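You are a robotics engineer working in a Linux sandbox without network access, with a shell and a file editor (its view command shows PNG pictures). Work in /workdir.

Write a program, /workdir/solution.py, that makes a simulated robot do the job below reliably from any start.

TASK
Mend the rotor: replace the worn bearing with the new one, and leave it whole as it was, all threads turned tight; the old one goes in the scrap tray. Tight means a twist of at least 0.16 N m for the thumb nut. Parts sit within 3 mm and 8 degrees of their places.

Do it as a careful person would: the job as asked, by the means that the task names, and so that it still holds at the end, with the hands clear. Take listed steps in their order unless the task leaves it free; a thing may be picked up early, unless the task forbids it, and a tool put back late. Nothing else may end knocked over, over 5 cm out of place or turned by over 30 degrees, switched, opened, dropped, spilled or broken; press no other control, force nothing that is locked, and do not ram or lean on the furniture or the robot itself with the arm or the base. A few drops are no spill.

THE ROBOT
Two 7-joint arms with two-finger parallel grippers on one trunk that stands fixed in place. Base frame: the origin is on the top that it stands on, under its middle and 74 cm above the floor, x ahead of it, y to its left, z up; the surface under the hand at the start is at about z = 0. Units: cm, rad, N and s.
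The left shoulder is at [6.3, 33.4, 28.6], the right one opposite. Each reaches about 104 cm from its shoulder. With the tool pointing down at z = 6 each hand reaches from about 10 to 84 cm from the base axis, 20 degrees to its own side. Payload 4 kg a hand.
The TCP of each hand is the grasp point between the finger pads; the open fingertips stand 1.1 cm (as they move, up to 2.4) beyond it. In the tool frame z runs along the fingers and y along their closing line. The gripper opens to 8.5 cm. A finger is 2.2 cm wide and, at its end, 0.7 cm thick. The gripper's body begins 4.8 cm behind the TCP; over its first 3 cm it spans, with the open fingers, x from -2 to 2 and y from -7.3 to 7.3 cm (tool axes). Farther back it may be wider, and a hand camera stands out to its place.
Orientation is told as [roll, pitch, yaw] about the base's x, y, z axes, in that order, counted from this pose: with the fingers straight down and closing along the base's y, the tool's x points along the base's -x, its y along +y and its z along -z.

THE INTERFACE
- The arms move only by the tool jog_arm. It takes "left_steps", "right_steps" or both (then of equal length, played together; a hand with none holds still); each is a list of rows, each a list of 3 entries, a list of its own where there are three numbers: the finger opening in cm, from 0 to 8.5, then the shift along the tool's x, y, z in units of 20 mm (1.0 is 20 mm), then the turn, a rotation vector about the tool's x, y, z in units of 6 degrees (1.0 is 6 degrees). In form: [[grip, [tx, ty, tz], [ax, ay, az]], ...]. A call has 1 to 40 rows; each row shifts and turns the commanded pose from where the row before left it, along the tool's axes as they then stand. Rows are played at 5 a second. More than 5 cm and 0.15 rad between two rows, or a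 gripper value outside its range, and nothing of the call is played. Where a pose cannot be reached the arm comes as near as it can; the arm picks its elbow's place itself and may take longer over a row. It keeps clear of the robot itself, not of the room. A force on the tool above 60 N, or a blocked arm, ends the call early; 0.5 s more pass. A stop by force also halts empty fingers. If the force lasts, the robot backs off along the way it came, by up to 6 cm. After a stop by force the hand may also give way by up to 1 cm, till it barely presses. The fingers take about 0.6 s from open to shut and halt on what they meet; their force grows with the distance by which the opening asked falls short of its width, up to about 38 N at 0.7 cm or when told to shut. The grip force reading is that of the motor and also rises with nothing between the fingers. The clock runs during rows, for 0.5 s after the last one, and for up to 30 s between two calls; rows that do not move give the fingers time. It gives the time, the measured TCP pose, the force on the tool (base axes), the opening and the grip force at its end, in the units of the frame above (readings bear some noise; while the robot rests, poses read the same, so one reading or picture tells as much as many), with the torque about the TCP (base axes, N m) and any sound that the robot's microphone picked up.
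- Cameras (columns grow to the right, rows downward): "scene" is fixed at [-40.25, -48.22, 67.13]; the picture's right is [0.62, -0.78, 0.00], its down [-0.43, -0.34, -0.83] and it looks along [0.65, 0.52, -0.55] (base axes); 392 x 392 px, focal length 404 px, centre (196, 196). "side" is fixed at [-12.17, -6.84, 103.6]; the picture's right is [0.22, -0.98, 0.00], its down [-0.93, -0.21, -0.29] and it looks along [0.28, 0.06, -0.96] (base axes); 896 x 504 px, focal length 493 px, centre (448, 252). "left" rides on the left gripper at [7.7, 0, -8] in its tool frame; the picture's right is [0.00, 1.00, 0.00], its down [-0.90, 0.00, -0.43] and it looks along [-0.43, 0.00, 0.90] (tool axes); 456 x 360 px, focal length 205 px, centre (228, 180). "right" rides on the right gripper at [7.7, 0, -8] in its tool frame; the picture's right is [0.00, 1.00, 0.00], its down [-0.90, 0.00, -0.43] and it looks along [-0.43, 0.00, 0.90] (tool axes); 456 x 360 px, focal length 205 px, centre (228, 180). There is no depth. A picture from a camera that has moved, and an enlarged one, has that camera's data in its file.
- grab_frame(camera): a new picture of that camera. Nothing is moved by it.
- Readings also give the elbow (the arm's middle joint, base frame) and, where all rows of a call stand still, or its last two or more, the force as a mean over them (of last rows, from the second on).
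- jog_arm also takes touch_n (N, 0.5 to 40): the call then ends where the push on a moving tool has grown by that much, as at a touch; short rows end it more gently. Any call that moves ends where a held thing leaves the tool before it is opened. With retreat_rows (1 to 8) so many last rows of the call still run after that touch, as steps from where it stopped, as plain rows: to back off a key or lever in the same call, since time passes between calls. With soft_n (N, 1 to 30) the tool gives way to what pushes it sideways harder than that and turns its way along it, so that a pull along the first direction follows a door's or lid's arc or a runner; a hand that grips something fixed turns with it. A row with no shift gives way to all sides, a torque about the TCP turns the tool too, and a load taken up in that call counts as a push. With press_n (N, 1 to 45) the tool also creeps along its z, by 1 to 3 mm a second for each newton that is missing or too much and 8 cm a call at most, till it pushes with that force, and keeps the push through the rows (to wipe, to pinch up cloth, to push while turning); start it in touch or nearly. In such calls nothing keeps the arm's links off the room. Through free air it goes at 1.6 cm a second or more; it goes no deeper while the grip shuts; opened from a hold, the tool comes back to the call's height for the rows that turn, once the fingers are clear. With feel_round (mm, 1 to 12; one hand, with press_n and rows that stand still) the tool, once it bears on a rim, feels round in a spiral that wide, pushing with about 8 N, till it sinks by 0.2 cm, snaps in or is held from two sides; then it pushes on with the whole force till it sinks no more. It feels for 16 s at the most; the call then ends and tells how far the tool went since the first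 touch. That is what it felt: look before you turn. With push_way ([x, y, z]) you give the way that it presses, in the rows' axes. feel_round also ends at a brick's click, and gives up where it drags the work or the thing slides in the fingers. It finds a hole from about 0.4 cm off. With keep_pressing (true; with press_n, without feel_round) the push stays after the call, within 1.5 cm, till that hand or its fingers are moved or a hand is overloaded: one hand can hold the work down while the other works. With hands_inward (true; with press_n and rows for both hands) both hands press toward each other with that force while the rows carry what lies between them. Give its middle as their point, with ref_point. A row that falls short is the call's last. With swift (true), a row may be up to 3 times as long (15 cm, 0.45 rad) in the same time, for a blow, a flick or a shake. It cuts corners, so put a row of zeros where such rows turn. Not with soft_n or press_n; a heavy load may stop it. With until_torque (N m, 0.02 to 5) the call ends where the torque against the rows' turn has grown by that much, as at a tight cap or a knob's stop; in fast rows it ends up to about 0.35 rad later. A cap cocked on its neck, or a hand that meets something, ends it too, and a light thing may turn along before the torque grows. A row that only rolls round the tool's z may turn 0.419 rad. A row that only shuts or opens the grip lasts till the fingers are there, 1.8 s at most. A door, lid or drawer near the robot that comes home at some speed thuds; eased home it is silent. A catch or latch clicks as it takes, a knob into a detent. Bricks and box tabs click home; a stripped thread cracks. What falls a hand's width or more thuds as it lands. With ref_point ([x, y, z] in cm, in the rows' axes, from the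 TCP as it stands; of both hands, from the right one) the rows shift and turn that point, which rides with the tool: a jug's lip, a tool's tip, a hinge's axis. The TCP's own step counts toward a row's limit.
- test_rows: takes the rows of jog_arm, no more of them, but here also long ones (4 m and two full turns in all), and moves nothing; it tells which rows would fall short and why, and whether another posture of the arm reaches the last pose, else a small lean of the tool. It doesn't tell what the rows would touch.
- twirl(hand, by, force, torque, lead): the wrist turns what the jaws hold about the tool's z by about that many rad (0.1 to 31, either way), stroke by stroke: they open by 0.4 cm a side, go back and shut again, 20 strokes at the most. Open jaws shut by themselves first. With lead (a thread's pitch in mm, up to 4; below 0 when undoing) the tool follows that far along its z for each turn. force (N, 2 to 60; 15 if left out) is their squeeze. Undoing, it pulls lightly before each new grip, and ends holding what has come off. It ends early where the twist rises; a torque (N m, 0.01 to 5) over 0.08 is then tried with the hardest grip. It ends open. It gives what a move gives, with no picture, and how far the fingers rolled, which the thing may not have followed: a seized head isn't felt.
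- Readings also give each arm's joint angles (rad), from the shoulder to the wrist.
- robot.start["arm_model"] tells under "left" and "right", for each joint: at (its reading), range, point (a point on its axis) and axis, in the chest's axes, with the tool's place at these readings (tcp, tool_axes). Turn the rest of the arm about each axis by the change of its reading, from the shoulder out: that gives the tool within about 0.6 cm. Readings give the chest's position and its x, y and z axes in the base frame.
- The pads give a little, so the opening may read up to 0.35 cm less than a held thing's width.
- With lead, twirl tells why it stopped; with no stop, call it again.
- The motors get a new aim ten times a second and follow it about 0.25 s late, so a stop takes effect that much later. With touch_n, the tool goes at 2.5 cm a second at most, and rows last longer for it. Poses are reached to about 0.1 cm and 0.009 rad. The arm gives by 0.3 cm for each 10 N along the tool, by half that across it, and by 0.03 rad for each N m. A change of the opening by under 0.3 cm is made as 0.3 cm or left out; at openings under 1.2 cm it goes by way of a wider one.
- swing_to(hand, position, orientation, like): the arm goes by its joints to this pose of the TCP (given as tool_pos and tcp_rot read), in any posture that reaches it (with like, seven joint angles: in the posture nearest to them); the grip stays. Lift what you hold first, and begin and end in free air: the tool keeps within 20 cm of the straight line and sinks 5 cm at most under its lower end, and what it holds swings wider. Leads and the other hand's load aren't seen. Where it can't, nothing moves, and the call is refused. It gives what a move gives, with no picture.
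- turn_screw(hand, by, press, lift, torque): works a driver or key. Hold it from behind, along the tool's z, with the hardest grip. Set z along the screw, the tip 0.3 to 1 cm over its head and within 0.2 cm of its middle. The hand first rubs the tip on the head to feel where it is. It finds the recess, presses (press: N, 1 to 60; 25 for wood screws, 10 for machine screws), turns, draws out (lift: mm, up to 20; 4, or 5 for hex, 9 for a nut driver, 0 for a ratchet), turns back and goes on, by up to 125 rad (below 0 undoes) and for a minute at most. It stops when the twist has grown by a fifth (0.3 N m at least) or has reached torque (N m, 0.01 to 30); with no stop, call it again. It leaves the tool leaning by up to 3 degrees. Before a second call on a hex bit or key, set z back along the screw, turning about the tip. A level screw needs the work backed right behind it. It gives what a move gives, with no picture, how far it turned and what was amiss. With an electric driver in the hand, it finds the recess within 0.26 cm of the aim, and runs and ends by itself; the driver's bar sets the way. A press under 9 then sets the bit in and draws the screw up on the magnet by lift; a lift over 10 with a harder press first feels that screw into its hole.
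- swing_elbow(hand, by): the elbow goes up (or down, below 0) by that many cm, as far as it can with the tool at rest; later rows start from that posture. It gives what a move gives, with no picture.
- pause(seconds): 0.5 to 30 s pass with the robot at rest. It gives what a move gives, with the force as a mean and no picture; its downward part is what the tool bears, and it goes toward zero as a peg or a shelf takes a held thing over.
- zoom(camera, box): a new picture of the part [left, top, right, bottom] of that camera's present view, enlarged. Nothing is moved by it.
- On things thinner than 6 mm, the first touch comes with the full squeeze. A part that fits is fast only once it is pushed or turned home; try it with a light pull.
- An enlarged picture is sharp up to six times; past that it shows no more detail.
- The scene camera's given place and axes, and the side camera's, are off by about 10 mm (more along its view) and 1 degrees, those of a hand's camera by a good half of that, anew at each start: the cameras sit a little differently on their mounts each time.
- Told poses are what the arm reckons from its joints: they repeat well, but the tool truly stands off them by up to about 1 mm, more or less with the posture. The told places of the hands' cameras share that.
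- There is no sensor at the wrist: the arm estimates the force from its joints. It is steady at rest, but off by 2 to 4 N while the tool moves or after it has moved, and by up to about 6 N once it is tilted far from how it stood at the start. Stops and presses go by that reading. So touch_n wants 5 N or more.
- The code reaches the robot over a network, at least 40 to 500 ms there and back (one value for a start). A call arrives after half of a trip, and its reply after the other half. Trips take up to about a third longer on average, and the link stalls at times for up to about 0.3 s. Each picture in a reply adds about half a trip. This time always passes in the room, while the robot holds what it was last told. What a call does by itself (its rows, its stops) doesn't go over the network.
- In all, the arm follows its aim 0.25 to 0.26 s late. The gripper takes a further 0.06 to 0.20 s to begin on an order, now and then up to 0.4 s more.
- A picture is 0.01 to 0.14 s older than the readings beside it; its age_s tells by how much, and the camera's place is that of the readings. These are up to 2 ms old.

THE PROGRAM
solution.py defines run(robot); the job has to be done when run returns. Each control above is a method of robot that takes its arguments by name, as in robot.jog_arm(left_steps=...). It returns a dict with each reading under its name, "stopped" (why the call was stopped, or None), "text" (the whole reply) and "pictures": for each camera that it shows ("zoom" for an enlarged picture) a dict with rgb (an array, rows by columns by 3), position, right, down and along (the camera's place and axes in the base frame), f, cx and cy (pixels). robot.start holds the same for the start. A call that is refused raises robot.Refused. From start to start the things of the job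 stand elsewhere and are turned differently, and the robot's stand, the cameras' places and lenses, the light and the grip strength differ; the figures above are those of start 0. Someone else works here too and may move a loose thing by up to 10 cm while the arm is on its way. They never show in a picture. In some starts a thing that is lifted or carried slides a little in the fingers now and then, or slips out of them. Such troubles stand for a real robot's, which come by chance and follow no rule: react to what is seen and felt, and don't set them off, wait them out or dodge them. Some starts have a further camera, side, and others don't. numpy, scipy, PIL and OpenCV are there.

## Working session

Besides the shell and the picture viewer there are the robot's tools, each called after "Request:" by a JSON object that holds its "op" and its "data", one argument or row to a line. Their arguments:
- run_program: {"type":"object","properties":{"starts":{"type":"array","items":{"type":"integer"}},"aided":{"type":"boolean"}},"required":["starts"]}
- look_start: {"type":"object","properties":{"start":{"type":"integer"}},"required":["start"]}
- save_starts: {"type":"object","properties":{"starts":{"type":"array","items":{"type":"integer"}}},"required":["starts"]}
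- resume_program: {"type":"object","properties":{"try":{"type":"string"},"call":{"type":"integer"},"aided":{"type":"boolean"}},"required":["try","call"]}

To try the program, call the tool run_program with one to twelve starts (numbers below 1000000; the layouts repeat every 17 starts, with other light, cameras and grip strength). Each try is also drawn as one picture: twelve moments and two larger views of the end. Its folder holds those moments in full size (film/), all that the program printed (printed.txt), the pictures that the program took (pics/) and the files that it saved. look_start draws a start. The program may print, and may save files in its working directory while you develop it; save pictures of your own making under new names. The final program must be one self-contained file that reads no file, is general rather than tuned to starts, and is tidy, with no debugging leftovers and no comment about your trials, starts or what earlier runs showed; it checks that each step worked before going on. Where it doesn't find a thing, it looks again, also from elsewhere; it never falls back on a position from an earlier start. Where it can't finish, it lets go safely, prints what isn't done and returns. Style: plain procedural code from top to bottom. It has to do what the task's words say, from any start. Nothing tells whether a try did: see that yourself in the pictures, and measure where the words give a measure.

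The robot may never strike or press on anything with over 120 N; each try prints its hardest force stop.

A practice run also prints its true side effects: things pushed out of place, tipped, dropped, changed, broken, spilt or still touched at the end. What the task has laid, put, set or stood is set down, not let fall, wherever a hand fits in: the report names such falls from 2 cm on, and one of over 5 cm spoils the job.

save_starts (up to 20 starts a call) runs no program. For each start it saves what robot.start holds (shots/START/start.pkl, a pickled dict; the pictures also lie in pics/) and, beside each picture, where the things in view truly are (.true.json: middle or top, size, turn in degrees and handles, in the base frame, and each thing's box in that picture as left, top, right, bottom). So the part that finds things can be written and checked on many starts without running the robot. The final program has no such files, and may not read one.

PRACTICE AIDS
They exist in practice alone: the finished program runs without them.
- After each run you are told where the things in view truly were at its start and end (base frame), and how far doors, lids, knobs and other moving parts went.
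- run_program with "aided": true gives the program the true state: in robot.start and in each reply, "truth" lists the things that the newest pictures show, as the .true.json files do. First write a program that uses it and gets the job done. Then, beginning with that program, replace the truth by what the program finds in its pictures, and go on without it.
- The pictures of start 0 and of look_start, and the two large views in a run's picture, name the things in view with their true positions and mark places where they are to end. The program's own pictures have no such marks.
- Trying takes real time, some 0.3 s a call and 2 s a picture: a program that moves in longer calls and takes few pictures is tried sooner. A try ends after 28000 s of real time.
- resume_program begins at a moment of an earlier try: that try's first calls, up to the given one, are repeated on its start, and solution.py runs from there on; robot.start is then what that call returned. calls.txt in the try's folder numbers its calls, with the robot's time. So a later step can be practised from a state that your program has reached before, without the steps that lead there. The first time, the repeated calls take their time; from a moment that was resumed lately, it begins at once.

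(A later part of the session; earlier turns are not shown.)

```bash
cd /workdir && cat src/c_plan.py
```

```text
# ---------------------------------------------------------------- room for the hand

def hand_spheres(opening):
    """Spheres (x, y, z, radius) in the tool frame that fill out the hand and the wrist."""
    tip, half = fingertip(opening), opening / 2
    spheres = [(0, 0, -9.5, 3.9), (0, 0, -13, 4.2), (8.3, 0, -9.3, 1.9), (5.5, 0, -10.5, 1.3), (-4.2, 0, -10, 2.2)]
    spheres += [(0, 0, z, 4.8) for z in (-17.5, -22, -26.5, -31)]
    for side in (-1, 1):
        spheres += [(x, side * (half + 0.35), tip - back, 0.6) for x in (-0.55, 0.55) for back in (0.6, 1.7, 2.8)]
        spheres += [(0, side * (half + 1.2), tip - 4.5, 1.6), (0, side * min(half + 2.0, 5.3), -4.8, 2.0),
                    (0, side * 3.2, -7.3, 2.3), (6, side * 2.6, -16, 2.1)]
    return np.array(spheres)


def part_spheres(name, yaw):
    """Spheres that fill out a part, from the middle of its top face."""
    part = PARTS[name]
    spheres = [(0, 0, -part.height / 2, part.radius)]
    if part.reach:
        radius = max(part.girth - 0.3, 0.9)
        spheres += [(*(heading(yaw) * along - UP * part.height / 2), radius)
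                    for along in np.linspace(radius - part.reach, part.reach - radius, 12)]
    return np.array(spheres)


def obstacles(job, skip):
    """All that is known to stand around, as upright slabs with round ends: (end, end, radius, foot, top)."""
    slabs = [((0, 0), (0, 0), 5.3, 0, 8.5), ((-9.3, 0), (4.3, 0), 2.8, 8.5, 10.5)]
    for hand, base in job.bases.items():
        slabs += [(base, base, 4.8, 0, 17), (base, base, 5.4, 17, 34 if hand == job.hand else 45)]
    if ROTOR not in skip and job.spindle is not None:
        slabs += [(job.spindle, job.spindle, radius, 0, top) for radius, top in ROTOR_SHAPE]
    for name, place in [*job.places.items(), *job.reserved.items()]:
        if name in skip or (ROTOR in skip and on_spindle(job, place)):
            continue
        if name == TRAY:
            along, across = heading(place.yaw) * TRAY_HALF[0], heading(place.yaw + 90) * TRAY_HALF[1]
            corners = place.face + np.array([along + across, along - across, -along - across, across - along])
            slabs += [(corners[index - 1], corners[index], 0.4, 0, TRAY_RIM) for index in range(4)]
        else:
            part, top = PARTS[name], place.face[2]
            arm = heading(place.yaw) * max(part.reach - part.girth, 0)
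            slabs += [(place.face, place.face, part.radius, top - part.height, top),
                      (place.face - arm, place.face + arm, part.girth, top - part.height, top)]
    return slabs


def on_spindle(job, place):
    return np.linalg.norm((place.face - job.spindle)[:2]) < 0.7


def mast_gaps(points):
    mast = MAST_HEAD - MAST_FOOT
    share = np.clip((points - MAST_FOOT) @ mast / (mast @ mast), 0, 1)
    return np.linalg.norm(points - MAST_FOOT - share[..., None] * mast, axis=-1) - 1.9


def gaps(job, points, skip, from_above=False):
    """The points' distances to the nearest obstacle; from above, heights don't count."""
    flat, height, nearest = points[..., 0] + 1j * points[..., 1], points[..., 2], mast_gaps(points)
    for first, last, radius, foot, top in obstacles(job, skip):
        first, line = complex(*first[:2]), complex(*last[:2]) - complex(*first[:2])
        share = np.clip(((flat - first) / line).real, 0, 1) if line else 0
        beside = abs(flat - first - share * line) - radius
        over = np.full_like(beside, -99) if from_above else np.maximum(height - top, foot - height)
        nearest = np.minimum(nearest, np.where((beside > 0) & (over > 0), np.hypot(beside, over),
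                                               np.maximum(beside, over)))
    return nearest


def beyond(corners, points):
    """How far the points lie outside of the corners' outline as seen from above, and in which direction."""
    sides = spatial.ConvexHull(np.array(corners)[:, :2]).equations
    over = points[..., :2] @ sides[:, :2].T + sides[:, 2]
    return over.max(-1), sides[over.argmax(-1), :2]


def wrist_azimuth(job, pos, axes):
    return azimuth(pos - HAND_LENGTH * axes[..., 2] - job.bases[job.hand])


def pose_costs(job, pos, axes, opening, hold=None, skip=()):
    """How bad each of many poses is, by its room and by how near the arm comes to its limits, elbow up."""
    shoulder = at_height(job.bases[job.hand], SHOULDER_HEIGHT)
    wrist = pos - HAND_LENGTH * axes[:, :, 2]
    span, facing = np.linalg.norm(wrist - shoulder, axis=1), wrist_azimuth(job, pos, axes)
    slope = np.arcsin((wrist - shoulder)[:, 2] / span) + np.arccos(
        np.clip((UPPER_ARM ** 2 + span ** 2 - FOREARM ** 2) / (2 * UPPER_ARM * span), -1, 1))
    elbow = shoulder + UPPER_ARM * (heading(facing) * np.cos(slope)[:, None] + UP * np.sin(slope)[:, None])
    ahead, left = (wrist - elbow) / FOREARM, heading(facing + 90)
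    turn = np.stack([np.cross(left, ahead), left, ahead], 1) @ axes  # of the hand against the forearm
    swivel, bend = abs(azimuth(turn[:, :, 2])), np.degrees(np.arccos(np.clip(turn[:, 2, 2], -1, 1)))
    roll = abs(wrapped(azimuth(axes[:, :, 1]) + 90 - facing))

    spheres = hand_spheres(opening)
    if hold:
        load = part_spheres(hold.name, -hold.skew)
        load[:, :3] = hold.offset + load[:, :3] @ attitude(0, hold.tilt)
        spheres = np.vstack([spheres, load])
    forearm = wrist[:, None] + (elbow - wrist)[:, None] * np.array([0.2, 0.4, 0.6, 0.8, 1.0])[:, None]
    points = np.hstack([pos[:, None] + spheres[:, :3] @ axes.transpose(0, 2, 1), forearm])
    radii = np.append(spheres[:, 3], np.full(5, 4.5))
    room = (gaps(job, points, skip) - radii).min(1)

    cost = np.maximum(3 - room, 0) ** 2 / 3
    cost += np.maximum(np.maximum(28 - span, span - 67), 0) / 2 + np.maximum(abs(azimuth(turn[:, 2])) - 140, 0) / 12
    cost += np.maximum(25 - bend, 0) / 2 + np.maximum(swivel - 100, 0) / 10  # a straight wrist may flip over
    arm, idle = points[:, radii > 4.4], next(base for hand, base in job.bases.items() if hand != job.hand)
    cost += 2 * np.maximum(14.5 - np.linalg.norm((arm - idle)[..., :2], axis=-1).min(1), 0)
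    cost += np.maximum(12 - mast_gaps(arm[:, 2:]).min(1), 0)  # the elbow would swing out to dodge the mast
    cost += np.clip(beyond(job.indoors + job.table, arm)[0].max(1) + 2, 0, 15) ** 2 / 8  # a wall may stand there
    cost += UNFIT * ((room < 0.15) | (span < 24.8) | (span > 72.3) | (abs(facing) > 165))
    cost += UNFIT * ((swivel > 150) | (bend > 114) | (roll > 169))
    if job.big_room is not None:
        beside = np.where(points[..., 2] - radii < 29, map_value(job, job.big_room, points) - radii, 99).min(1)
        cost += np.minimum(np.maximum(4 - beside, 0) ** 2 / 2, 30)
    return cost


def site_costs(job, hold, face, yaws, skip, loaded=False):
    """How bad it is to work on a part at that place with each of the yaws, going straight down and up."""
    pos, axes = hold_pose(hold, face, yaws)
    if ROTOR in skip and hold.name in (WORN, NEW) and not hold.tilt:
        return np.full(len(pos), UNFIT)  # a bearing sits so low that the palm has to lean past the spindle
    lifted = loaded or ROTOR not in skip
    stages = [(pos[:, 2], loaded), ((2 * pos[:, 2] + TRAVEL_HEIGHT) / 3, lifted), (0 * pos[:, 2] + TRAVEL_HEIGHT, lifted)]
    return np.max([pose_costs(job, np.column_stack([pos[:, :2], height]), axes, hold.width + FINGER_GAP,
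                              hold if load else None, skip) for height, load in stages], 0)


def turns_to(job, pos, axes):
    """By how much the yaw has to change to get to the pose(s) without passing the wrist's stop."""
    yaw, facing = yaw_and_tilt(job.axes)[0], wrist_azimuth(job, job.pos, job.axes)
    joint = np.degrees(reading(job, "joint angles")[6]) * job.senses[job.hand]
    roll = joint + wrapped(yaw - facing - joint)
    new_facing = wrist_azimuth(job, pos, axes)
    return new_facing - facing + wrapped(azimuth(axes[..., 1]) + 90 - new_facing) - roll


def candidate_routes(start, end):
    """Ways between two states (x, y, z, yaw, tilt) that bulge out, turn early or late and may stand the hand upright.

    Each is a list of states, two to a row.
    """
    share = np.linspace(0, 1, 25)
    midway = np.minimum(1.3 * np.sin(np.pi * share), 1)
    bulges = [(0, 0)] + [(size, yaw) for size in (7, 14, 22, 30) for yaw in range(0, 360, 45)]
    timings = np.clip([share, 2 * share, 2 * share - 1, 2 * share - 0.5], 0, 1)
    for (size, yaw), timing, upright in product(bulges, timings, range(1 + (abs(start[4] + end[4]) > 30))):
        progress = np.clip(0.5 + (share - 0.5) * (1 + size / 45), 0, 1)
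        route = start + (end - start) * np.column_stack([progress, progress, share, timing, timing])
        route[:, :3] += size * heading(yaw) * midway[:, None]
        route[:, 4] *= 1 - 0.75 * upright * midway
        steps = np.diff(route, axis=0)
        rows = np.maximum(np.linalg.norm(steps[:, :3], axis=1) / 4, np.linalg.norm(steps[:, 3:], axis=1) / 7.8)
        rows = np.r_[0, np.cumsum(rows + 1e-6)]
        marks = np.linspace(0, rows[-1], 2 * int(rows[-1]) + 3)
        yield np.column_stack([np.interp(marks, rows, column) for column in route.T])


def find_route(job, pos, axes, then=()):
    """A clear way to the pose, as a list of poses, that the arm can follow and go on from; or None."""
    start = np.r_[job.pos, yaw_and_tilt(job.axes)]
    end = np.r_[pos, start[3] + turns_to(job, pos, axes), yaw_and_tilt(axes)[1]]
    ranked = []
    for route in candidate_routes(start, end):
        if len(ranked) > 2 and 0.04 * len(route) > ranked[2][0]:
            continue
        costs = pose_costs(job, route[:, :3], attitude(route[:, 3], route[:, 4]), job.held.width if job.held else 5.5,
                           job.held)
        worst, excess = costs.max() - max(costs[0], costs[-1]), np.maximum(costs - min(costs[0], costs[-1]), 0)
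        overhang = max(beyond(job.table, route)[0].max(), 0) if job.held else 0
        if worst < 20:
            ranked.append((worst + 2 * excess.mean() + 0.2 * overhang + 0.04 * len(route), route))
            ranked.sort(key=lambda entry: entry[0])
    for _, route in ranked[:3]:
        poses = [(state[:3], attitude(*state[3:])) for state in route[2::2]]
        if in_reach(job, poses[::-3][::-1] + list(then)):
            return poses
    return None


# ---------------------------------------------------------------- moving

def reading(job, name):
    return np.array(job.reply[f"{job.hand}_{name}"], float)


def read_pose(job):
    job.pos = reading(job, "tool_pos")
    job.axes = Rotation.from_euler("xyz", reading(job, "tcp_rot")).as_matrix() @ attitude(180)


def rows_through(job, poses, step, turn):
    """Rows that lead the tool through the poses, each at most so long (cm) and turning so much (rad).

    The arm keeps its aim in whole tenths of a millimetre. So do the rows, or the rounding would add up.
    """
    pos, axes, rows = job.pos.round(2), job.axes, []
    for next_pos, next_axes in poses:
        spin = Rotation.from_matrix(axes.T @ next_axes).as_rotvec()
        count = int(max(np.linalg.norm(next_pos - pos) / step, np.linalg.norm(spin) / turn)) + 1
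        for point in np.linspace(pos, next_pos, count + 1)[1:].round(2):
            rows.append([float(job.opening), (axes.T @ (point - pos) / 2).tolist(),
                         (np.degrees(spin) / count / 6).tolist()])
            pos, axes = point, axes @ Rotation.from_rotvec(spin / count).as_matrix()
    return rows


def in_reach(job, poses):
    rows = rows_through(job, poses, 15, 0.6)
    return "every row is in reach" in job.robot.test_rows(**{f"{job.hand}_steps": rows[:40]})["text"]


def move(job, poses, step=4.5, turn=0.145, still=0, **guards):
    """Lead the tool through the poses; tells whether it got to the end."""
    rows = rows_through(job, poses, step, turn) + [[float(job.opening), [0, 0, 0], [0, 0, 0]]] * still
    job.pos, job.axes = poses[-1]
    for first in range(0, len(rows), 40):
        job.reply = job.robot.jog_arm(**{f"{job.hand}_steps": rows[first:first + 40]}, **guards)
        arrived = not job.reply["stopped"] and "out of reach" not in job.reply["text"]
        if not arrived:
            read_pose(job)
            break
    if job.held and (reading(job, "width") < 0.7 * job.held.width or "left the tool" in job.reply["text"]):
        raise Slipped
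    if job.reply["stopped"] and not guards:
        job.bumps += 1
        if job.bumps > 3:
            raise Stuck("the hand keeps running into something")
    return arrived


def shift(job, by, **options):
    return move(job, [(job.pos + by, job.axes)], **options)


def set_fingers(job, opening):
    job.opening = opening
    shift(job, 0)


def rise(job, step=3.0):
    """Go straight up to the height of travel; tells whether the hand is about there."""
    top = at_height(job.pos, TRAVEL_HEIGHT)
    if job.pos[2] < top[2] - 0.3:
        move(job, [(at_height(job.pos, min(job.pos[2] + 1.5, top[2])), job.axes), (top, job.axes)], step=step)
    return job.pos[2] > top[2] - 1.8


def lower(job, height):
    """Feel the way down to where the TCP should come to rest; tells how far above that it is held up."""
    push = 7
    for _ in range(6):
        before = job.pos[2]
        near = before < height + 0.75
        goal = at_height(job.pos, height - 0.6 if near else height + 0.5)
        if move(job, [(goal, job.axes)], step=0.13 if near else 0.5, touch_n=push - 2 * near):
            if near:
                break
        elif job.pos[2] < height + 0.2 or (push > 7 and job.pos[2] > before - 0.2):
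            break
        else:
            push = 12
    return reading(job, "tool_pos")[2] - height


def swing(job, pos, axes, joints):
    """Go to the pose in the posture nearest to these joint angles, if the arm can."""
    turn = Rotation.from_matrix(axes @ attitude(180).T).as_euler("xyz")
    with suppress(job.robot.Refused):
        job.reply = job.robot.swing_to(hand=job.hand, position=pos.tolist(), orientation=turn.tolist(),
                                       like=[float(angle) for angle in joints])
        read_pose(job)


def arm_at(job, joints):
    """By the arm's model: a point on each joint and then the TCP; each joint's axis and then the tool's three."""
    model = job.robot.start["arm_model"][job.hand]
    points = np.vstack([model["point"], model["tcp"]]) + job.robot.start["chest position"]
    lines = np.vstack([model["axis"], model["tool_axes"]])
    for index in range(6, -1, -1):
        turn = cv2.Rodrigues(lines[index] * (joints[index] - model["at"][index]))[0]
        points[index:] = points[index] + (points[index:] - points[index]) @ turn.T
        lines[index:] = lines[index:] @ turn.T
    return points, lines


def solve_joints(job, joints, pos, axes, free=True):
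    """The joint angles at a pose close by, with the least change of the free joints, as the arm finds them."""
    for _ in range(3):
        points, lines = arm_at(job, joints)
        miss = np.r_[(pos - points[7]) / 100, Rotation.from_matrix(axes @ lines[7:]).as_rotvec()]
        rates = np.hstack([np.cross(lines[:7], points[7] - points[:7]) / 100, lines[:7]]).T * free
        joints = joints + rates.T @ np.linalg.solve(rates @ rates.T + 1e-4 * np.eye(6), miss)
    return joints


def elbow_stray(job, joints):
    """How far the elbow is to one side of the line from shoulder to wrist."""
    points = arm_at(job, joints)[0] - job.bases[job.hand]
    return abs(points[3] @ heading(azimuth(points[5]) + 90))


def mend_posture(job):
    """Bring the elbow back up if it has strayed, by untwisting the upper arm, and the wrist if it has flipped over."""
    joints, pose = reading(job, "joint angles"), (job.pos, job.axes)
    if elbow_stray(job, joints) < 5 and joints[5] > 0:
        return
    for twist in np.linspace(joints[2], 0, 9):
        joints[2] = twist
        joints = solve_joints(job, joints, *pose, np.arange(7) != 2)
    if joints[5] > 0:
        return swing(job, *pose, joints)
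    joints[4:] = wrapped(joints[4:] * [1, -1, 1] + [np.pi, 0, np.pi], 2 * np.pi)
    shift(job, 5 * UP)
    swing(job, job.pos, job.axes, joints)
    move(job, [pose])


def travel(job, route):
    """Follow a route, with a halt to mend the posture now and then, and where the elbow would stray or the wrist flip."""
    while route:
        joints = before = reading(job, "joint angles")
        for count, pose in enumerate(route[:10], 1):
            joints = solve_joints(job, joints, *pose)
            if count > 2 and (elbow_stray(job, joints) > 8 or joints[5] < 0 < before[5]):
                break
        if not move(job, route[:count]):
            return False
        mend_posture(job)
        route = route[count:]
    return True


def go_to_best(job, pos, axes, costs, drop=0.0, hover=0.0, tries=10):
    """Travel to the best of the poses from which the tool can also sink by drop, and sink until hover is left."""
    if not rise(job):
        return None
    drop = np.broadcast_to(drop, len(pos))
    for index in np.argsort(costs + abs(turns_to(job, pos, axes)) / 150)[:tries]:
        if costs[index] >= UNFIT:
            break
        route = find_route(job, pos[index], axes[index], [(pos[index] - drop[index] * UP, axes[index])])
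        if route and hover is None:
            return index
        if route and travel(job, route) and shift(job, min(hover - drop[index], 0) * UP):
            read_pose(job)
            return index
    return None


def approach(job, hold, face, yaws, skip, hover=None):
    """Go over a place, in two legs if need be, and tell the yaw chosen, or None. Without hover, only try it out."""
    yaws = np.atleast_1d(yaws)
    pos, axes = hold_pose(hold, face, yaws)
    above = np.column_stack([pos[:, :2], np.full(len(pos), TRAVEL_HEIGHT)])
    costs = site_costs(job, hold, face, yaws, skip, loaded=bool(job.held) and ROTOR not in skip)
    index = go_to_best(job, above, axes, costs, TRAVEL_HEIGHT - pos[:, 2], hover)
    if index is None and hover is not None and costs.min() < UNFIT and look_down(job, face, 28):
        index = go_to_best(job, above, axes, costs, TRAVEL_HEIGHT - pos[:, 2], hover)
    return None if index is None else yaws[index]


def look_down(job, point, height=24, yaws=ALL_YAWS, back=3):
    """A wide picture that shows the point clear of the fingers; or None if the hand can't get there.

    An upright hand stands so many cm back from the point, a leaning one farther.
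    """
    choices = [(at_height(point - (back - 0.35 * tilt + behind) * heading(yaw) + beside * heading(yaw + 90), height),
                attitude(yaw, tilt), 0.3 * np.hypot(behind, beside) + abs(tilt) / 15)
               for yaw in yaws for tilt in ([job.held.tilt] if job.held else [0, -25])
               for behind in (-4, 0, 7) for beside in (-14, -7, 0, 7, 14)]
    pos, axes, dislike = (np.array(column) for column in zip(*choices))
    if go_to_best(job, pos, axes, dislike + pose_costs(job, pos, axes, 5.5, job.held)) is None:
        return None
    view = grab(job)
    view.pos, view.tool, view.opening = job.pos, job.axes, reading(job, "width")
    return view


def stand_aside(job):
    """Stretch the arm up over its base, leaning away from the rotor if that is close by."""
    shift(job, max(32 - job.pos[2], 0) * UP)
    base = job.bases[job.hand]
    facing = azimuth(job.spindle - base)
    start, yaw = wrist_azimuth(job, job.pos, job.axes), yaw_and_tilt(job.axes)[0]
    swivel = Rotation.from_euler("zyz", [-facing, -75, facing], degrees=True).as_matrix()
    blend = Slerp([0, 1], Rotation.from_matrix([job.axes, swivel @ attitude(yaw + facing - start)]))
    wrists = np.linspace(job.pos - HAND_LENGTH * job.axes[:, 2], at_height(base + 16 * heading(facing), 97), 11)
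    way = [(wrist + HAND_LENGTH * axes[:, 2], axes)
           for wrist, axes in zip(wrists, blend(np.linspace(0, 1, 11)).as_matrix())]
    move(job, way[1:])
    joints = reading(job, "joint angles")
    job.parked[job.hand] = SimpleNamespace(way=way, joints=joints)
    if np.linalg.norm(job.spindle - base) < 14:
        sense = job.senses[job.hand]
        axes = attitude(facing, -90) @ Rotation.from_euler("z", -joints[6] * sense).as_matrix()
        swing(job, at_height(base + 15.6 * heading(facing), 98), axes,
              [np.radians(facing) * sense, -0.44, 0, 0.52, 0, 1.49, joints[6]])


def use_hand(job, hand):
    job.hand = hand
    job.opening = min(float(reading(job, "width")), 8.5)
    read_pose(job)


def change_hands(job, hand):
    """Stand the other arm aside and get this one ready to work."""
    for other in job.bases:
        if other != hand and other not in job.parked:
            use_hand(job, other)
            stand_aside(job)
    if hand != job.hand:
        use_hand(job, hand)
    if hand in job.parked:
        parked = job.parked.pop(hand)
        if np.linalg.norm(job.pos - parked.way[-1][0]) > 10:
            swing(job, *parked.way[-1], parked.joints)
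        move(job, parked.way[::-1])
```

```bash
cd /workdir && cat src/d_job.py
```

```text
# ---------------------------------------------------------------- finding things and planning

def best_spots(job, views, name):
    spots = [(doubt + (0 if job.spindle is None else np.linalg.norm(place - job.spindle) / 60), place)
             for view in views for doubt, place in colour_spots(job, view, name)]
    return [place for doubt, place in sorted(spots, key=lambda spot: spot[0]) if doubt < 1.9]


def search_views(job, middle):
    """Pictures from the fixed cameras, then from the hand at one point after another round the middle."""
    for camera in job.fixed_cameras:
        yield grab(job, camera)
    for aside in [np.zeros(3)] + [20 * heading(yaw) for yaw in (0, 60, 120, -60, -120)]:
        view = look_down(job, middle + aside, 34)
        if view:
            yield view


def find_rotor(job, views):
    spots = best_spots(job, views, NUT)
    if not spots:
        shift(job, max(38 - job.pos[2], 0) * UP)
        spots = next(filter(None, (best_spots(job, [view], NUT) for view in search_views(job, 20 * heading(0)))), None)
    if not spots:
        raise Stuck("the rotor's nut is nowhere to be seen")
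    job.spindle = at_height(spots[0], 0)


def hand_cost(job, hand):
    """How badly a hand gets at the spindle and at the things on the table."""
    trial = supposing(job, hand=hand)
    sites = [(2, name, job.spindle + PARTS[name].top * UP) for name in (NUT, WASH, WORN)]
    sites += [(1, NEW, guesses[0]) for guesses in job.first_guesses.values() if guesses]
    total = np.linalg.norm(job.spindle - job.bases[hand]) / 100
    for weight, name, face in sites:
        costs = np.min([hold.dislike + site_costs(trial, hold, face, ALL_YAWS, [ROTOR]) for hold in HOLDS[name]], 0)
        total += weight * (min(costs.min(), 20) + np.minimum(costs, 10).mean())
    return total


def fit_camera(job, sightings):
    """Fit the spindle's place and the way the hand's camera sits to the pixels at which the nut was seen."""
    def misses(x):
        job.mount_fault[job.hand] = x[:6]
        nut = np.append(x[6:], SPINDLE_TOP)
        seen = [(project(job, view, nut) - pixel) / view.f * np.linalg.norm(nut - view.origin) / 0.04
                for view, pixel in sightings]
        return np.concatenate(seen + [x[:3] / 0.6, x[3:6] / 0.01])

    fit = optimize.least_squares(misses, np.r_[np.zeros(6), job.spindle[:2]], loss="soft_l1", f_scale=2)
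    job.mount_fault[job.hand], job.spindle = fit.x[:6], np.append(fit.x[6:], 0)


def sight_nut(job, sightings, search):
    face = at_height(job.spindle, SPINDLE_TOP)
    view = close_up(job, face, search + 2)
    face = find_face(job, view, NUT, face, search)
    if face is not None:
        sightings.append((view, project(job, view, face)))
        fit_camera(job, sightings)


def survey(job):
    """Look at the rotor from all round, first from high up, then from close by."""
    facing = azimuth(job.spindle - job.bases[job.hand])
    side = np.sign(reading(job, "joint angles")[6] * job.senses[job.hand]) or 1
    sectors = [facing + side * middle + np.array([0, -15, 15]) for middle in (120, 0, -120)]
    sightings = []
    job.opening = 6.0
    shift(job, max(36 - job.pos[2], 0) * UP)
    for yaws in sectors:
        view = look_down(job, job.spindle, 36, yaws, back=0)
        if view is None:
            continue
        job.overviews.append(view)
        spots = best_spots(job, [view], NUT)
        if spots and not sightings:
            job.spindle = at_height(spots[0], 0)
        sight_nut(job, sightings, 1.5)
    if not sightings:
        raise Stuck("the nut isn't where it seemed to be")
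    update_map(job)
    for yaws, along in zip(sectors[::-1], (4, -4, 0)):
        for hold in HOLDS[NUT]:
            face = at_height(job.spindle, SPINDLE_TOP)
            yaw = approach(job, hold, face + 3 * UP, np.r_[yaws, yaws[0] - 30, yaws[0] + 30], [ROTOR], 0)
            if yaw is not None:
                sight_nut(job, sightings, 1.0)
                if approach(job, hold, face + 0.4 * UP - along * heading(yaw), yaw, [ROTOR], 0) is not None:
                    sight_nut(job, sightings, 1.0)
                break
    if len(sightings) < 4:
        raise Stuck("the nut can't be seen from enough sides")
    for name in STACK + [WORN]:
        face = at_height(job.spindle, PARTS[name].top)
        yaw = arm_yaw(job, job.overviews, name, face) if PARTS[name].reach else 0
        job.places[name], job.seats[name] = SimpleNamespace(face=face, yaw=yaw), SimpleNamespace(face=face, yaw=yaw)
    job.seats[NEW] = job.seats[WORN]


def recognise(job, view, name, guess, search, yaw):
    """The place of a thing that lies within so many cm of the guess in a picture of the hand's camera, or None."""
    if name == TRAY:
        return tray_outline(job, view, guess)
    face = find_face(job, view, name, at_height(guess, PARTS[name].height), search)
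    if face is None:
        return None
    return SimpleNamespace(face=face, yaw=arm_yaw(job, [view], name, face, yaw) if PARTS[name].reach else 0)


def locate(job, name, guesses, yaw=0):
    """Find a thing on the table: over each guess first, then wherever any camera shows it.

    The ends of a spray arm look alike; it is taken to point about as it last did.
    """
    def over(guess):
        for back, turns in ((3, ALL_YAWS), (7, ALL_YAWS[3:-2])):
            view = look_down(job, guess, back=back, yaws=yaw_and_tilt(job.axes)[0] + turns)
            place = view and recognise(job, view, name, guess, 13, yaw)
            if view and not job.held:
                job.overviews.append(view)
            if place:
                if name != TRAY and np.linalg.norm((place.face - job.spindle)[:2]) < 2.5:
                    place.face = job.seats[name].face
                job.places[name] = place
                return True
        return False

    job.places.pop(name, None)
    if any(over(guess) for guess in guesses[:2]):
        return
    for view in search_views(job, guesses[0] if guesses else job.spindle):
        if name == TRAY or PARTS[name].colour:
            guesses = best_spots(job, [view], name)
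        else:
            place = view.camera == job.hand and recognise(job, view, name, job.pos, 22, yaw)
            guesses = [place.face] if place else []
        if any(over(guess) for guess in guesses[:1]):
            return
    raise OutOfReach(f"the {name} is nowhere to be seen")


def yaws_for(hold, place):
    return np.array([place.yaw + hold.skew]) if PARTS[hold.name].reach else ALL_YAWS


def tray_place(job):
    return SimpleNamespace(face=at_height(job.places[TRAY].face, TRAY_FLOOR + PARTS[WORN].height), yaw=0)


def hold_cost(job, hold, place, skip):
    return hold.dislike + site_costs(job, hold, place.face, yaws_for(hold, place), skip).min()


def choose_hold(job, name, place, skip):
    """The best way to hold a part at that place, with a strong liking for the way that is in use."""
    liked = job.held or job.holds.get(name)
    holds = sorted(HOLDS[name], key=lambda hold: hold_cost(job, hold, place, skip) - DETOUR * (hold is liked))
    for attempt, hold in enumerate(holds[:1] + holds):
        if attempt == 1:
            look_down(job, place.face, 28)
        if approach(job, hold, place.face, yaws_for(hold, place), skip) is not None:
            return hold
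    raise OutOfReach(f"the hand can't get at the {name}")


def choose_strokes(job):
    """The way to hold the nut and the range of yaws through which the hand can turn it."""
    face, best = job.seats[NUT].face, (0, None)
    for hold in HOLDS[NUT]:
        yaws = azimuth(job.spindle - job.bases[job.hand]) + np.arange(-180, 181, 10)
        costs = site_costs(job, hold, face, yaws, [ROTOR])
        runs, count = ndimage.label(costs < 6)
        if not count:
            continue
        run = yaws[runs == np.bincount(runs[runs > 0]).argmax()]
        run = run[max(len(run) - 23, 0) // 2:][:23]
        middle = approach(job, hold, face, run[len(run) // 4:len(run) - len(run) // 4:2], [ROTOR])
        if middle is None:
            continue
        pos, axes = hold_pose(hold, face, middle)
        route = find_route(job, at_height(pos, TRAVEL_HEIGHT), axes)[::-4][::-1] + [(pos, axes)]
        ends = []
        for end in (run[0], run[-1]):
            while abs(end - middle) > 5 and not in_reach(
                    job, route + [hold_pose(hold, face, yaw) for yaw in np.linspace(middle, end, 12)]):
                end -= 10 * np.sign(end - middle)
            ends.append(end)
        merit = ends[1] - ends[0] - 15 * hold.dislike
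        if merit > best[0]:
            best = merit, (hold, ends)
        if merit >= 150:
            break
    if not best[1]:
        raise Stuck("the hand has no room to turn the nut")
    job.holds[NUT], job.stroke = best[1]


def feel_table(job, point):
    """Touch down with the shut fingers; tells whether the table reaches the point, or None if the hand doesn't."""
    place = SimpleNamespace(face=at_height(point, PARTS[RING].height))
    job.opening = 0
    for hold in HOLDS[RING][:2]:
        if hold_cost(job, hold, place, STACK) < 8 and approach(job, hold, place.face, ALL_YAWS, STACK, 2.0) is not None:
            found = lower(job, hold_pose(hold, place.face, 0)[0][2] + 0.03) > -0.35
            rise(job)
            return found
    return None


def rate_spots(job, name, holds):
    """Places and yaws for a part on bare table, and how bad each is for the room around it and for these holds."""
    part, spheres, later = PARTS[name], part_spheres(name, 0), supposing(job, reserved=job.spots)
    faces = level_grid(at_height(job.spindle, part.height), 40, 2).reshape(-1, 3)
    faces = faces[map_value(job, job.bare_room, faces) > part.radius + 1]
    yaws = ALL_YAWS if part.reach else np.zeros(1)
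    faces, yaws = np.repeat(faces, len(yaws), 0), np.tile(yaws, len(faces))
    outline = faces[:, None] + heading(yaws)[:, None] * spheres[:, :1]
    room = np.minimum(gaps(later, outline, [name], from_above=True), map_value(job, job.bare_room, outline) + 1.5)
    room = (np.minimum(room, np.linalg.norm(outline - job.spindle, axis=-1) - 7) - spheres[:, 3]).min(1)
    faces, yaws, room = faces[room > 2.2], yaws[room > 2.2], room[room > 2.2]
    leeway = gaps(supposing(job, places=job.seats), faces, [], from_above=True)
    costs = np.maximum(5 - room, 0) ** 2 / 3 + np.maximum(13 - leeway, 0) / 2
    costs += np.linalg.norm(faces - job.spindle, axis=1) / 12 + abs(wrapped(yaws - job.seats[name].yaw)) / 75
    swept = np.linspace(job.bases[job.hand], np.linspace(job.spindle, faces, 8), 8) + 48 * UP
    costs += np.maximum(8 - mast_gaps(swept).min((0, 1)), 0)
    for hold in holds:
        skews = [hold.skew] if part.reach else ALL_YAWS[::3]
        costs += np.min([site_costs(later, hold, faces, yaws + skew, [name], loaded=True) for skew in skews], 0)
    return faces, yaws, costs


def can_bring(job, hold, spot):
    return approach(supposing(job, held=hold), hold, spot.face, yaws_for(hold, spot), [hold.name]) is not None


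def choose_spot(job, *holds):
    """Set aside a piece of table where a part can be held in these ways; tells whether there is one.

    Where the table's edge isn't known, an empty hand feels for it.
    """
    name = holds[0].name
    faces, yaws, costs = rate_spots(job, name, holds)
    for _ in range(30):
        outside, outward = beyond(job.table, faces)
        outside += PARTS[name].radius + 0.5
        totals = costs + np.where(outside > 0, UNFIT if job.held else 1 + outside / 6, 0)
        for edge, direction in job.edges:
            totals += UNFIT * (outside > 0) * ((faces - edge) @ direction > 0.3 * np.linalg.norm(faces - edge, axis=1))
        if not len(totals) or totals.min() >= UNFIT:
            break
        best = totals.argmin()
        spot, direction = SimpleNamespace(face=faces[best], yaw=yaws[best]), np.append(outward[best], 0)
        point = spot.face + direction * (PARTS[name].radius + 4.5)
        if not job.held:
            approach(job, holds[0], job.seats[name].face, yaws_for(holds[0], job.seats[name]), [ROTOR], 99)
        reachable = all(can_bring(job, hold, spot) for hold in holds)
        if reachable and outside[best] <= 0:
            job.spots[name] = spot
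            return True
        found = feel_table(job, point) if reachable else None
        near = np.linalg.norm(faces - spot.face, axis=1) < 5
        if not reachable:
            costs[near & (abs(wrapped(yaws - spot.yaw)) < 40)] = UNFIT
        elif found is None:
            costs[near & (outside > 0)] = UNFIT
        elif found:
            job.table += list(point - 2 * direction + heading(ALL_YAWS[::6]))
        else:
            job.edges.append((spot.face - 2 * direction, direction))
    return False


def plan(job):
    for name in (NEW, TRAY):
        locate(job, name, best_spots(job, job.overviews, name) or job.first_guesses[name])
    update_map(job)
    feet = [(np.zeros(3), 5), (job.spindle, 4), (job.places[NEW].face, 2), (job.places[TRAY].face, 3.5)]
    for middle, radius in feet + [(base, 4.5) for base in job.bases.values()]:
        job.table += list(middle + radius * heading(ALL_YAWS[::3]))
    for name in (WASH, RINSE, RING, SPACER, WORN, NEW):
        job.holds[name] = choose_hold(job, name, job.seats[name], [ROTOR])
    for name in (WASH, RINSE):
        hold, seat = job.holds[name], job.seats[name]
        yaws = seat.yaw + np.array([0, -3, 3])  # an arm that touches the robot goes back on a little clear of it
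        seat.yaw = yaws[(site_costs(job, hold, seat.face, yaws + hold.skew, [ROTOR], loaded=True) >= UNFIT).argmin()]
    choose_strokes(job)
    for name in (WASH, RINSE, NUT, RING, SPACER):
        if not choose_spot(job, job.holds[name]):
            raise Stuck(f"there is no room to lay down the {name}")


# ---------------------------------------------------------------- handling the parts

def grip(job, hold):
    """Shut the fingers; tells whether they have the part between them."""
    set_fingers(job, 0)
    if abs(reading(job, "width") - hold.width) < 0.4:
        job.held = hold
    else:
        set_fingers(job, hold.width + FINGER_GAP)
    return bool(job.held)


def let_go(job):
    """Open the fingers where the part rests, and note its place."""
    hold, job.held = job.held, None
    job.places[hold.name] = SimpleNamespace(face=job.pos + job.axes @ hold.offset,
                                            yaw=yaw_and_tilt(job.axes)[0] - hold.skew)
    set_fingers(job, hold.width + FINGER_GAP)


def pick(job, name):
    """Go down on a part, grip it and lift it clear; tells whether that worked."""
    part, place = PARTS[name], job.places[name]
    mounted = on_spindle(job, place)
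    skip = [ROTOR if mounted else name]
    hold = choose_hold(job, name, place, skip)
    job.opening = hold.width + FINGER_GAP
    yaw = approach(job, hold, place.face, yaws_for(hold, place), skip, 3.2)
    if yaw is None:
        hold.dislike += DETOUR / 2 + 1
        return False
    face = place.face
    if not mounted:
        face = find_face(job, close_up(job, face, part.radius + 1.5), name, at_height(face, part.height), 1.5)
        if face is None:
            return False
        face[2] = max(face[2], part.height)
    if part.reach:
        yaw = arm_yaw(job, [grab(job)], name, face, place.yaw, 12) + hold.skew
    pos, axes = hold_pose(hold, face, yaw)
    move(job, [(pos + 2.6 * UP, axes)])
    move(job, [(pos, axes)], step=0.5, touch_n=9)
    if job.pos[2] > pos[2] + 0.4 or not grip(job, hold):
        return False
    if not rise(job, 1.5 if mounted else 3.0):
        hold.dislike += DETOUR / 2 + 1
        lower(job, pos[2])
        let_go(job)
    return bool(job.held)


def take(job, name):
    """Get a part into the hand from the spindle or the table, looking for it anew after a miss."""
    if name not in job.places:
        locate(job, name, [])
    for attempt in range(6):
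        place = job.places[name]
        if undo_nut(job) if name == NUT and on_spindle(job, place) else pick(job, name):
            del job.places[name]
            return
        if attempt or not on_spindle(job, place):
            locate(job, name, [place.face], place.yaw)
    raise OutOfReach(f"the {name} can't be gripped")


def set_down(job, place, skip):
    """Set the held part down at a place; tells whether it came to rest there."""
    hold = job.held
    yaw = approach(job, hold, place.face, yaws_for(hold, place), skip, 3.3)
    if yaw is None or not -0.5 < lower(job, hold_pose(hold, place.face, yaw)[0][2]) < PARTS[hold.name].bite:
        return False
    let_go(job)
    rise(job)
    return True


def lay_aside(job):
    """Lay the held part on the table, if possible where it can be taken in the way that is needed next."""
    name = job.held.name
    regrip = job.held is not job.holds[name]
    if regrip:
        job.spots.pop(name, None)
    for _ in range(4):
        if not (name in job.spots or regrip and choose_spot(job, job.held, job.holds[name]) or choose_spot(job, job.held)):
            break
        if set_down(job, job.spots[name], [name]):
            return True
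        taken = job.spots.pop(name).face
        grid = level_grid(job.spindle, MAP_HALF, MAP_STEP)
        job.bare_room = np.minimum(job.bare_room, np.maximum(np.linalg.norm(grid - taken, axis=-1) - 6, 0))
    raise Stuck(f"the {name} can't be laid down")


def scrap(job):
    """Lay the held bearing in the tray; tells whether it is seen to lie there."""
    locate(job, TRAY, [job.places[TRAY].face])
    job.holds[WORN] = choose_hold(job, WORN, tray_place(job), [])
    if job.held is not job.holds[WORN] or not set_down(job, tray_place(job), []):
        return False
    laid = job.places[WORN].face
    locate(job, TRAY, [laid])
    tray = job.places[TRAY]
    face = find_face(job, job.overviews[-1], WORN, tray_place(job).face, 5)
    if face is not None and (abs((face - tray.face) @ heading(tray.yaw + np.array([0, 90])).T) < TRAY_HALF - 1.5).all():
        return True
    locate(job, WORN, [laid])
    return False


def centre_over_spindle(job, yaws):
    """Bring the held part over the spindle by sight; tells whether it still sits in the fingers as it should."""
    hold = job.held
    if hold is not job.holds[hold.name] or approach(job, hold, job.seats[hold.name].face, yaws, [ROTOR], 99) is None:
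        return False
    expected = job.pos + job.axes @ hold.offset
    face = find_face(job, close_up(job, expected, PARTS[hold.name].radius + 1), hold.name, expected, 1.0)
    if face is None or np.linalg.norm(face - expected) > 0.3:
        return False
    goal = at_height(job.spindle, SPINDLE_TOP + PARTS[hold.name].height + 0.8)
    return shift(job, goal - (face + expected) / 2, step=2.0)


def slide_on(job, face, slack):
    """Slide the held part down the spindle, feeling round if it is held up; tells whether its top got to face."""
    height = hold_pose(job.held, face, 0)[0][2]
    if lower(job, height) > slack:
        shift(job, 0, press_n=8, feel_round=3, push_way=(-UP @ job.axes).tolist())
        read_pose(job)
        lower(job, height)
    return -0.5 < job.pos[2] - height < slack


def mount(job):
    """Put the held part on its seat; tells whether it got there. A hold that keeps failing is given up."""
    hold, seat = job.held, job.seats[job.held.name]
    job.holds[hold.name] = choose_hold(job, hold.name, seat, [ROTOR])
    if centre_over_spindle(job, yaws_for(hold, seat)) and slide_on(job, seat.face, 0.6):
        let_go(job)
        return rise(job)
    hold.dislike += DETOUR / 2 + 1
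    job.holds[hold.name] = choose_hold(job, hold.name, seat, [ROTOR])
    return False


def find_again(job):
    """Look for the part that has slipped from the fingers, unless it must have slid back down the spindle."""
    name, yaw = job.held.name, yaw_and_tilt(job.axes)[0] - job.held.skew
    print(f"The {name} has slipped from the fingers.")
    last = SimpleNamespace(face=job.pos + job.axes @ job.held.offset, yaw=yaw)
    job.held = None
    set_fingers(job, 6.0)
    if on_spindle(job, last) and last.face[2] < SPINDLE_TOP + PARTS[name].height + 1:
        job.places[name] = SimpleNamespace(face=job.seats[name].face, yaw=yaw)
    else:
        locate(job, name, [last.face], yaw)


def carry(job, name, deliver):
    """Take a part and deliver it. After a slip it is looked for, after a miss laid down, and then taken anew."""
    for _ in range(8):
        try:
            take(job, name)
            if deliver(job):
                return
            if job.held:
                lay_aside(job)
        except Slipped:
            find_again(job)
    raise Stuck(f"the {name} didn't get to its place")


def fitted(job):
    """The parts that are on the spindle above the bearing, from the top down."""
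    return [name for name in STACK if name in job.places and on_spindle(job, job.places[name])]


def carry_anyhow(job, name, deliver):
    """Carry a part. If it has got under the spray arms, take them off for as long as it takes to fetch it."""
    try:
        if deliver is not lay_aside or name in fitted(job):
            carry(job, name, deliver)
    except OutOfReach:
        others = fitted(job)
        if job.held or name in others or not others:
            raise
        for other in others + [name]:
            carry(job, other, lay_aside)
        if deliver is not lay_aside:
            for other in others[::-1]:
                carry(job, other, mount)
            carry(job, name, deliver)


# ---------------------------------------------------------------- the nut

def turn_hand(job, face, start, end, **guards):
    """Turn the hand about the spindle between two yaws; a held nut follows its thread. Tells the yaw reached."""
    hold = job.holds[NUT]
    lead = PITCH / 360 if job.held else 0
    yaws = np.linspace(start, end, int(abs(end - start) / (8 if hold.tilt else 14)) + 2)
    poses = [hold_pose(hold, face + UP * lead * (yaw - start), yaw) for yaw in yaws]
    if not move(job, poses, turn=0.145 if hold.tilt else 0.4, **guards):
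        end = (start + end) / 2 + wrapped(yaw_and_tilt(job.axes)[0] - (start + end) / 2)
    face += UP * lead * (end - start)
    return end


def nut_is_free(job):
    """Pull lightly at the held nut."""
    pos, before = job.pos, reading(job, "contact_force")[2]
    shift(job, 0.35 * UP, still=2)
    free = reading(job, "contact_force")[2] > min(before, 0) - 5
    free = free and shift(job, 0.8 * UP, step=0.3, touch_n=10)
    if not free:
        move(job, [(pos, job.axes)])
    return free


def undo_nut(job):
    """Turn the nut off stroke by stroke and keep hold of it; tells whether the fingers found it."""
    hold, (first, last) = job.holds[NUT], job.stroke
    face = job.seats[NUT].face + UP * PITCH * job.nut_turns
    job.opening = hold.width + FINGER_GAP
    if approach(job, hold, face, (first + last) / 2, [ROTOR], 2.0) is None:
        raise Stuck("the hand can't get at the nut")
    turn_hand(job, face + 2 * UP, (first + last) / 2, first)
    move(job, [hold_pose(hold, face, first)], step=0.5, touch_n=9)
    while job.nut_turns < 10:
        if not grip(job, hold):
            return False
        yaw = turn_hand(job, face, first, last)
        job.nut_turns += (yaw - first) / 360
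        if nut_is_free(job):
            return True
        let_go(job)
        turn_hand(job, face, yaw, first)
    raise Stuck("the nut doesn't come off")


def start_nut(job):
    """Set the held nut on the spindle and turn it until the thread has caught; tells whether it has."""
    hold, (first, last) = job.held, job.stroke
    if not centre_over_spindle(job, last):
        return False
    for _ in range(1 + int(720 / (last - first))):
        if not slide_on(job, job.seats[NUT].face + UP * PITCH * job.nut_turns, 0.35):
            return False
        shift(job, -0.2 * UP)
        yaw = turn_hand(job, job.pos + job.axes @ hold.offset, last, first, until_torque=0.5)
        shift(job, 0.2 * UP)
        if not nut_is_free(job):
            let_go(job)
            return True
        turn_hand(job, job.pos + job.axes @ hold.offset, yaw, last)
    return False


def tighten_nut(job):
    """Run the nut down and nip it up until it is felt to bear a firm twist."""
    hold, (first, last) = job.holds[NUT], job.stroke
    face = at_height(job.spindle, job.places[NUT].face[2])
    yaw = (first + last) / 2 + wrapped(yaw_and_tilt(job.axes)[0] - (first + last) / 2)
    turns, nips, firm = 0, 0, 0
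    while turns < job.nut_turns + 2:
        if yaw < first + 8:
            yaw = turn_hand(job, face, yaw, last)
        if not grip(job, hold):
            raise Stuck("the nut can't be gripped")
        goal = yaw - 8 if nips else first
        guards = {} if nips else {"until_torque": float(np.clip(reading(job, "grasp_force") / 100, 0.22, 0.35))}
        reached = turn_hand(job, face, yaw, goal, still=2, **guards)
        face[2] = max(face[2], SPINDLE_TOP)
        turns, yaw, twist = turns + (yaw - reached) / 360, reached, reading(job, "moment")[2]
        let_go(job)
        twist -= reading(job, "moment")[2]
        firm += twist > 0.22
        if firm >= 2:
            return
        if twist > 0.15 or reached != goal:
            nips = 5
        elif nips:
            nips -= 1
            firm *= nips > 0
    raise Stuck("the nut isn't felt to be tight")


def check_rotor(job):
    """Look whether the nut is down where it was and both arms point as they did."""
    face = job.seats[NUT].face
    view = look_down(job, job.spindle, 24, back=-4)
    if view:
        seen = find_face(job, close_up(job, face, 3), NUT, face, 1.0)
        if seen is None or np.linalg.norm(seen - face) > 0.2:
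            raise Stuck("the nut isn't seen down on its seat")
        for name in (RINSE, WASH):
            seat = job.seats[name]
            if abs(arm_yaw(job, [view], name, seat.face, seat.yaw, 20) - seat.yaw) > 7:
                raise Stuck(f"the {name} doesn't point as it did")


# ---------------------------------------------------------------- the job

def new_job(robot):
    start = robot.start
    job = SimpleNamespace(robot=robot, reply=start, hand="right", held=None, bumps=0, bases={}, senses={}, parked={},
                          lenses={}, white={}, mount_fault={}, overviews=[], big_room=None, bare_room=None, table=[],
                          indoors=[], edges=[], spindle=None, places={}, seats={}, spots={}, reserved={}, holds={}, stroke=None,
                          nut_turns=0.0, fixed_cameras=[name for name in ("scene", "side") if name in start["pictures"]])
    for hand in ("left", "right"):
        use_hand(job, hand)
        model, lens = start["arm_model"][hand], make_view(job, start["pictures"][hand], hand)
        job.bases[hand] = at_height(np.add(model["point"][0], start["chest position"]), 0)
        job.senses[hand] = np.sign(model["axis"][0][2])
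        lens.origin, lens.axes = job.axes.T @ (lens.origin - job.pos), job.axes.T @ lens.axes
        job.lenses[hand] = lens
        for point in (job.bases[hand], reading(job, "elbow"), job.pos):
            job.indoors += list(point + 5 * heading(ALL_YAWS[::3]))
    job.indoors += [MAST_HEAD] + [np.array(start["pictures"][camera]["position"]) for camera in job.fixed_cameras]
    return job


def get_ready(job):
    views = [make_view(job, picture, camera) for camera, picture in job.robot.start["pictures"].items()]
    find_rotor(job, views)
    job.first_guesses = {name: best_spots(job, views, name) for name in (NEW, TRAY)}
    for hand in sorted(job.bases, key=lambda hand: hand_cost(job, hand)):
        change_hands(job, hand)
        try:
            survey(job)
            return plan(job)
        except Stuck as trouble:
            print(f"With the {hand} hand {trouble}.")
            job.spots.clear()
            job.holds.clear()
    raise Stuck("neither hand can do the job")


def give_up(job):
    """Lay down what is in the hand, if there is room for it, and draw the hand back."""
    job.bumps = min(job.bumps, 3)
    try:
        if job.held:
            lay_aside(job)
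    except Slipped:
        job.held = None
    except Stuck:
        print(f"The {job.held.name} stays in the hand.")
    with suppress(Stuck, Slipped):
        rise(job)


def run(robot):
    job = new_job(robot)
    steps = [("find the things and plan", get_ready)]
    steps += [(f"take off the {name}", carry_anyhow, name, lay_aside) for name in STACK]
    steps += [(f"put the {WORN} in the {TRAY}", carry, WORN, scrap)]
    steps += [(f"fit the {name}", carry_anyhow, name, mount) for name in [NEW] + STACK[:0:-1]]
    steps += [("start the thumb nut", carry_anyhow, NUT, start_nut), ("tighten the thumb nut", tighten_nut),
              ("check the rotor", check_rotor)]
    for index, (_, action, *details) in enumerate(steps):
        try:
            action(job, *details)
        except (Stuck, Slipped, robot.Refused) as trouble:
            print(f"Stopped: {str(trouble) or 'a part has slipped'}.")
            print("Not done:", "; ".join(step[0] for step in steps[index:]) + ".")
            give_up(job)
            return
    print("The rotor is mended and the worn bearing lies in the scrap tray.")
```

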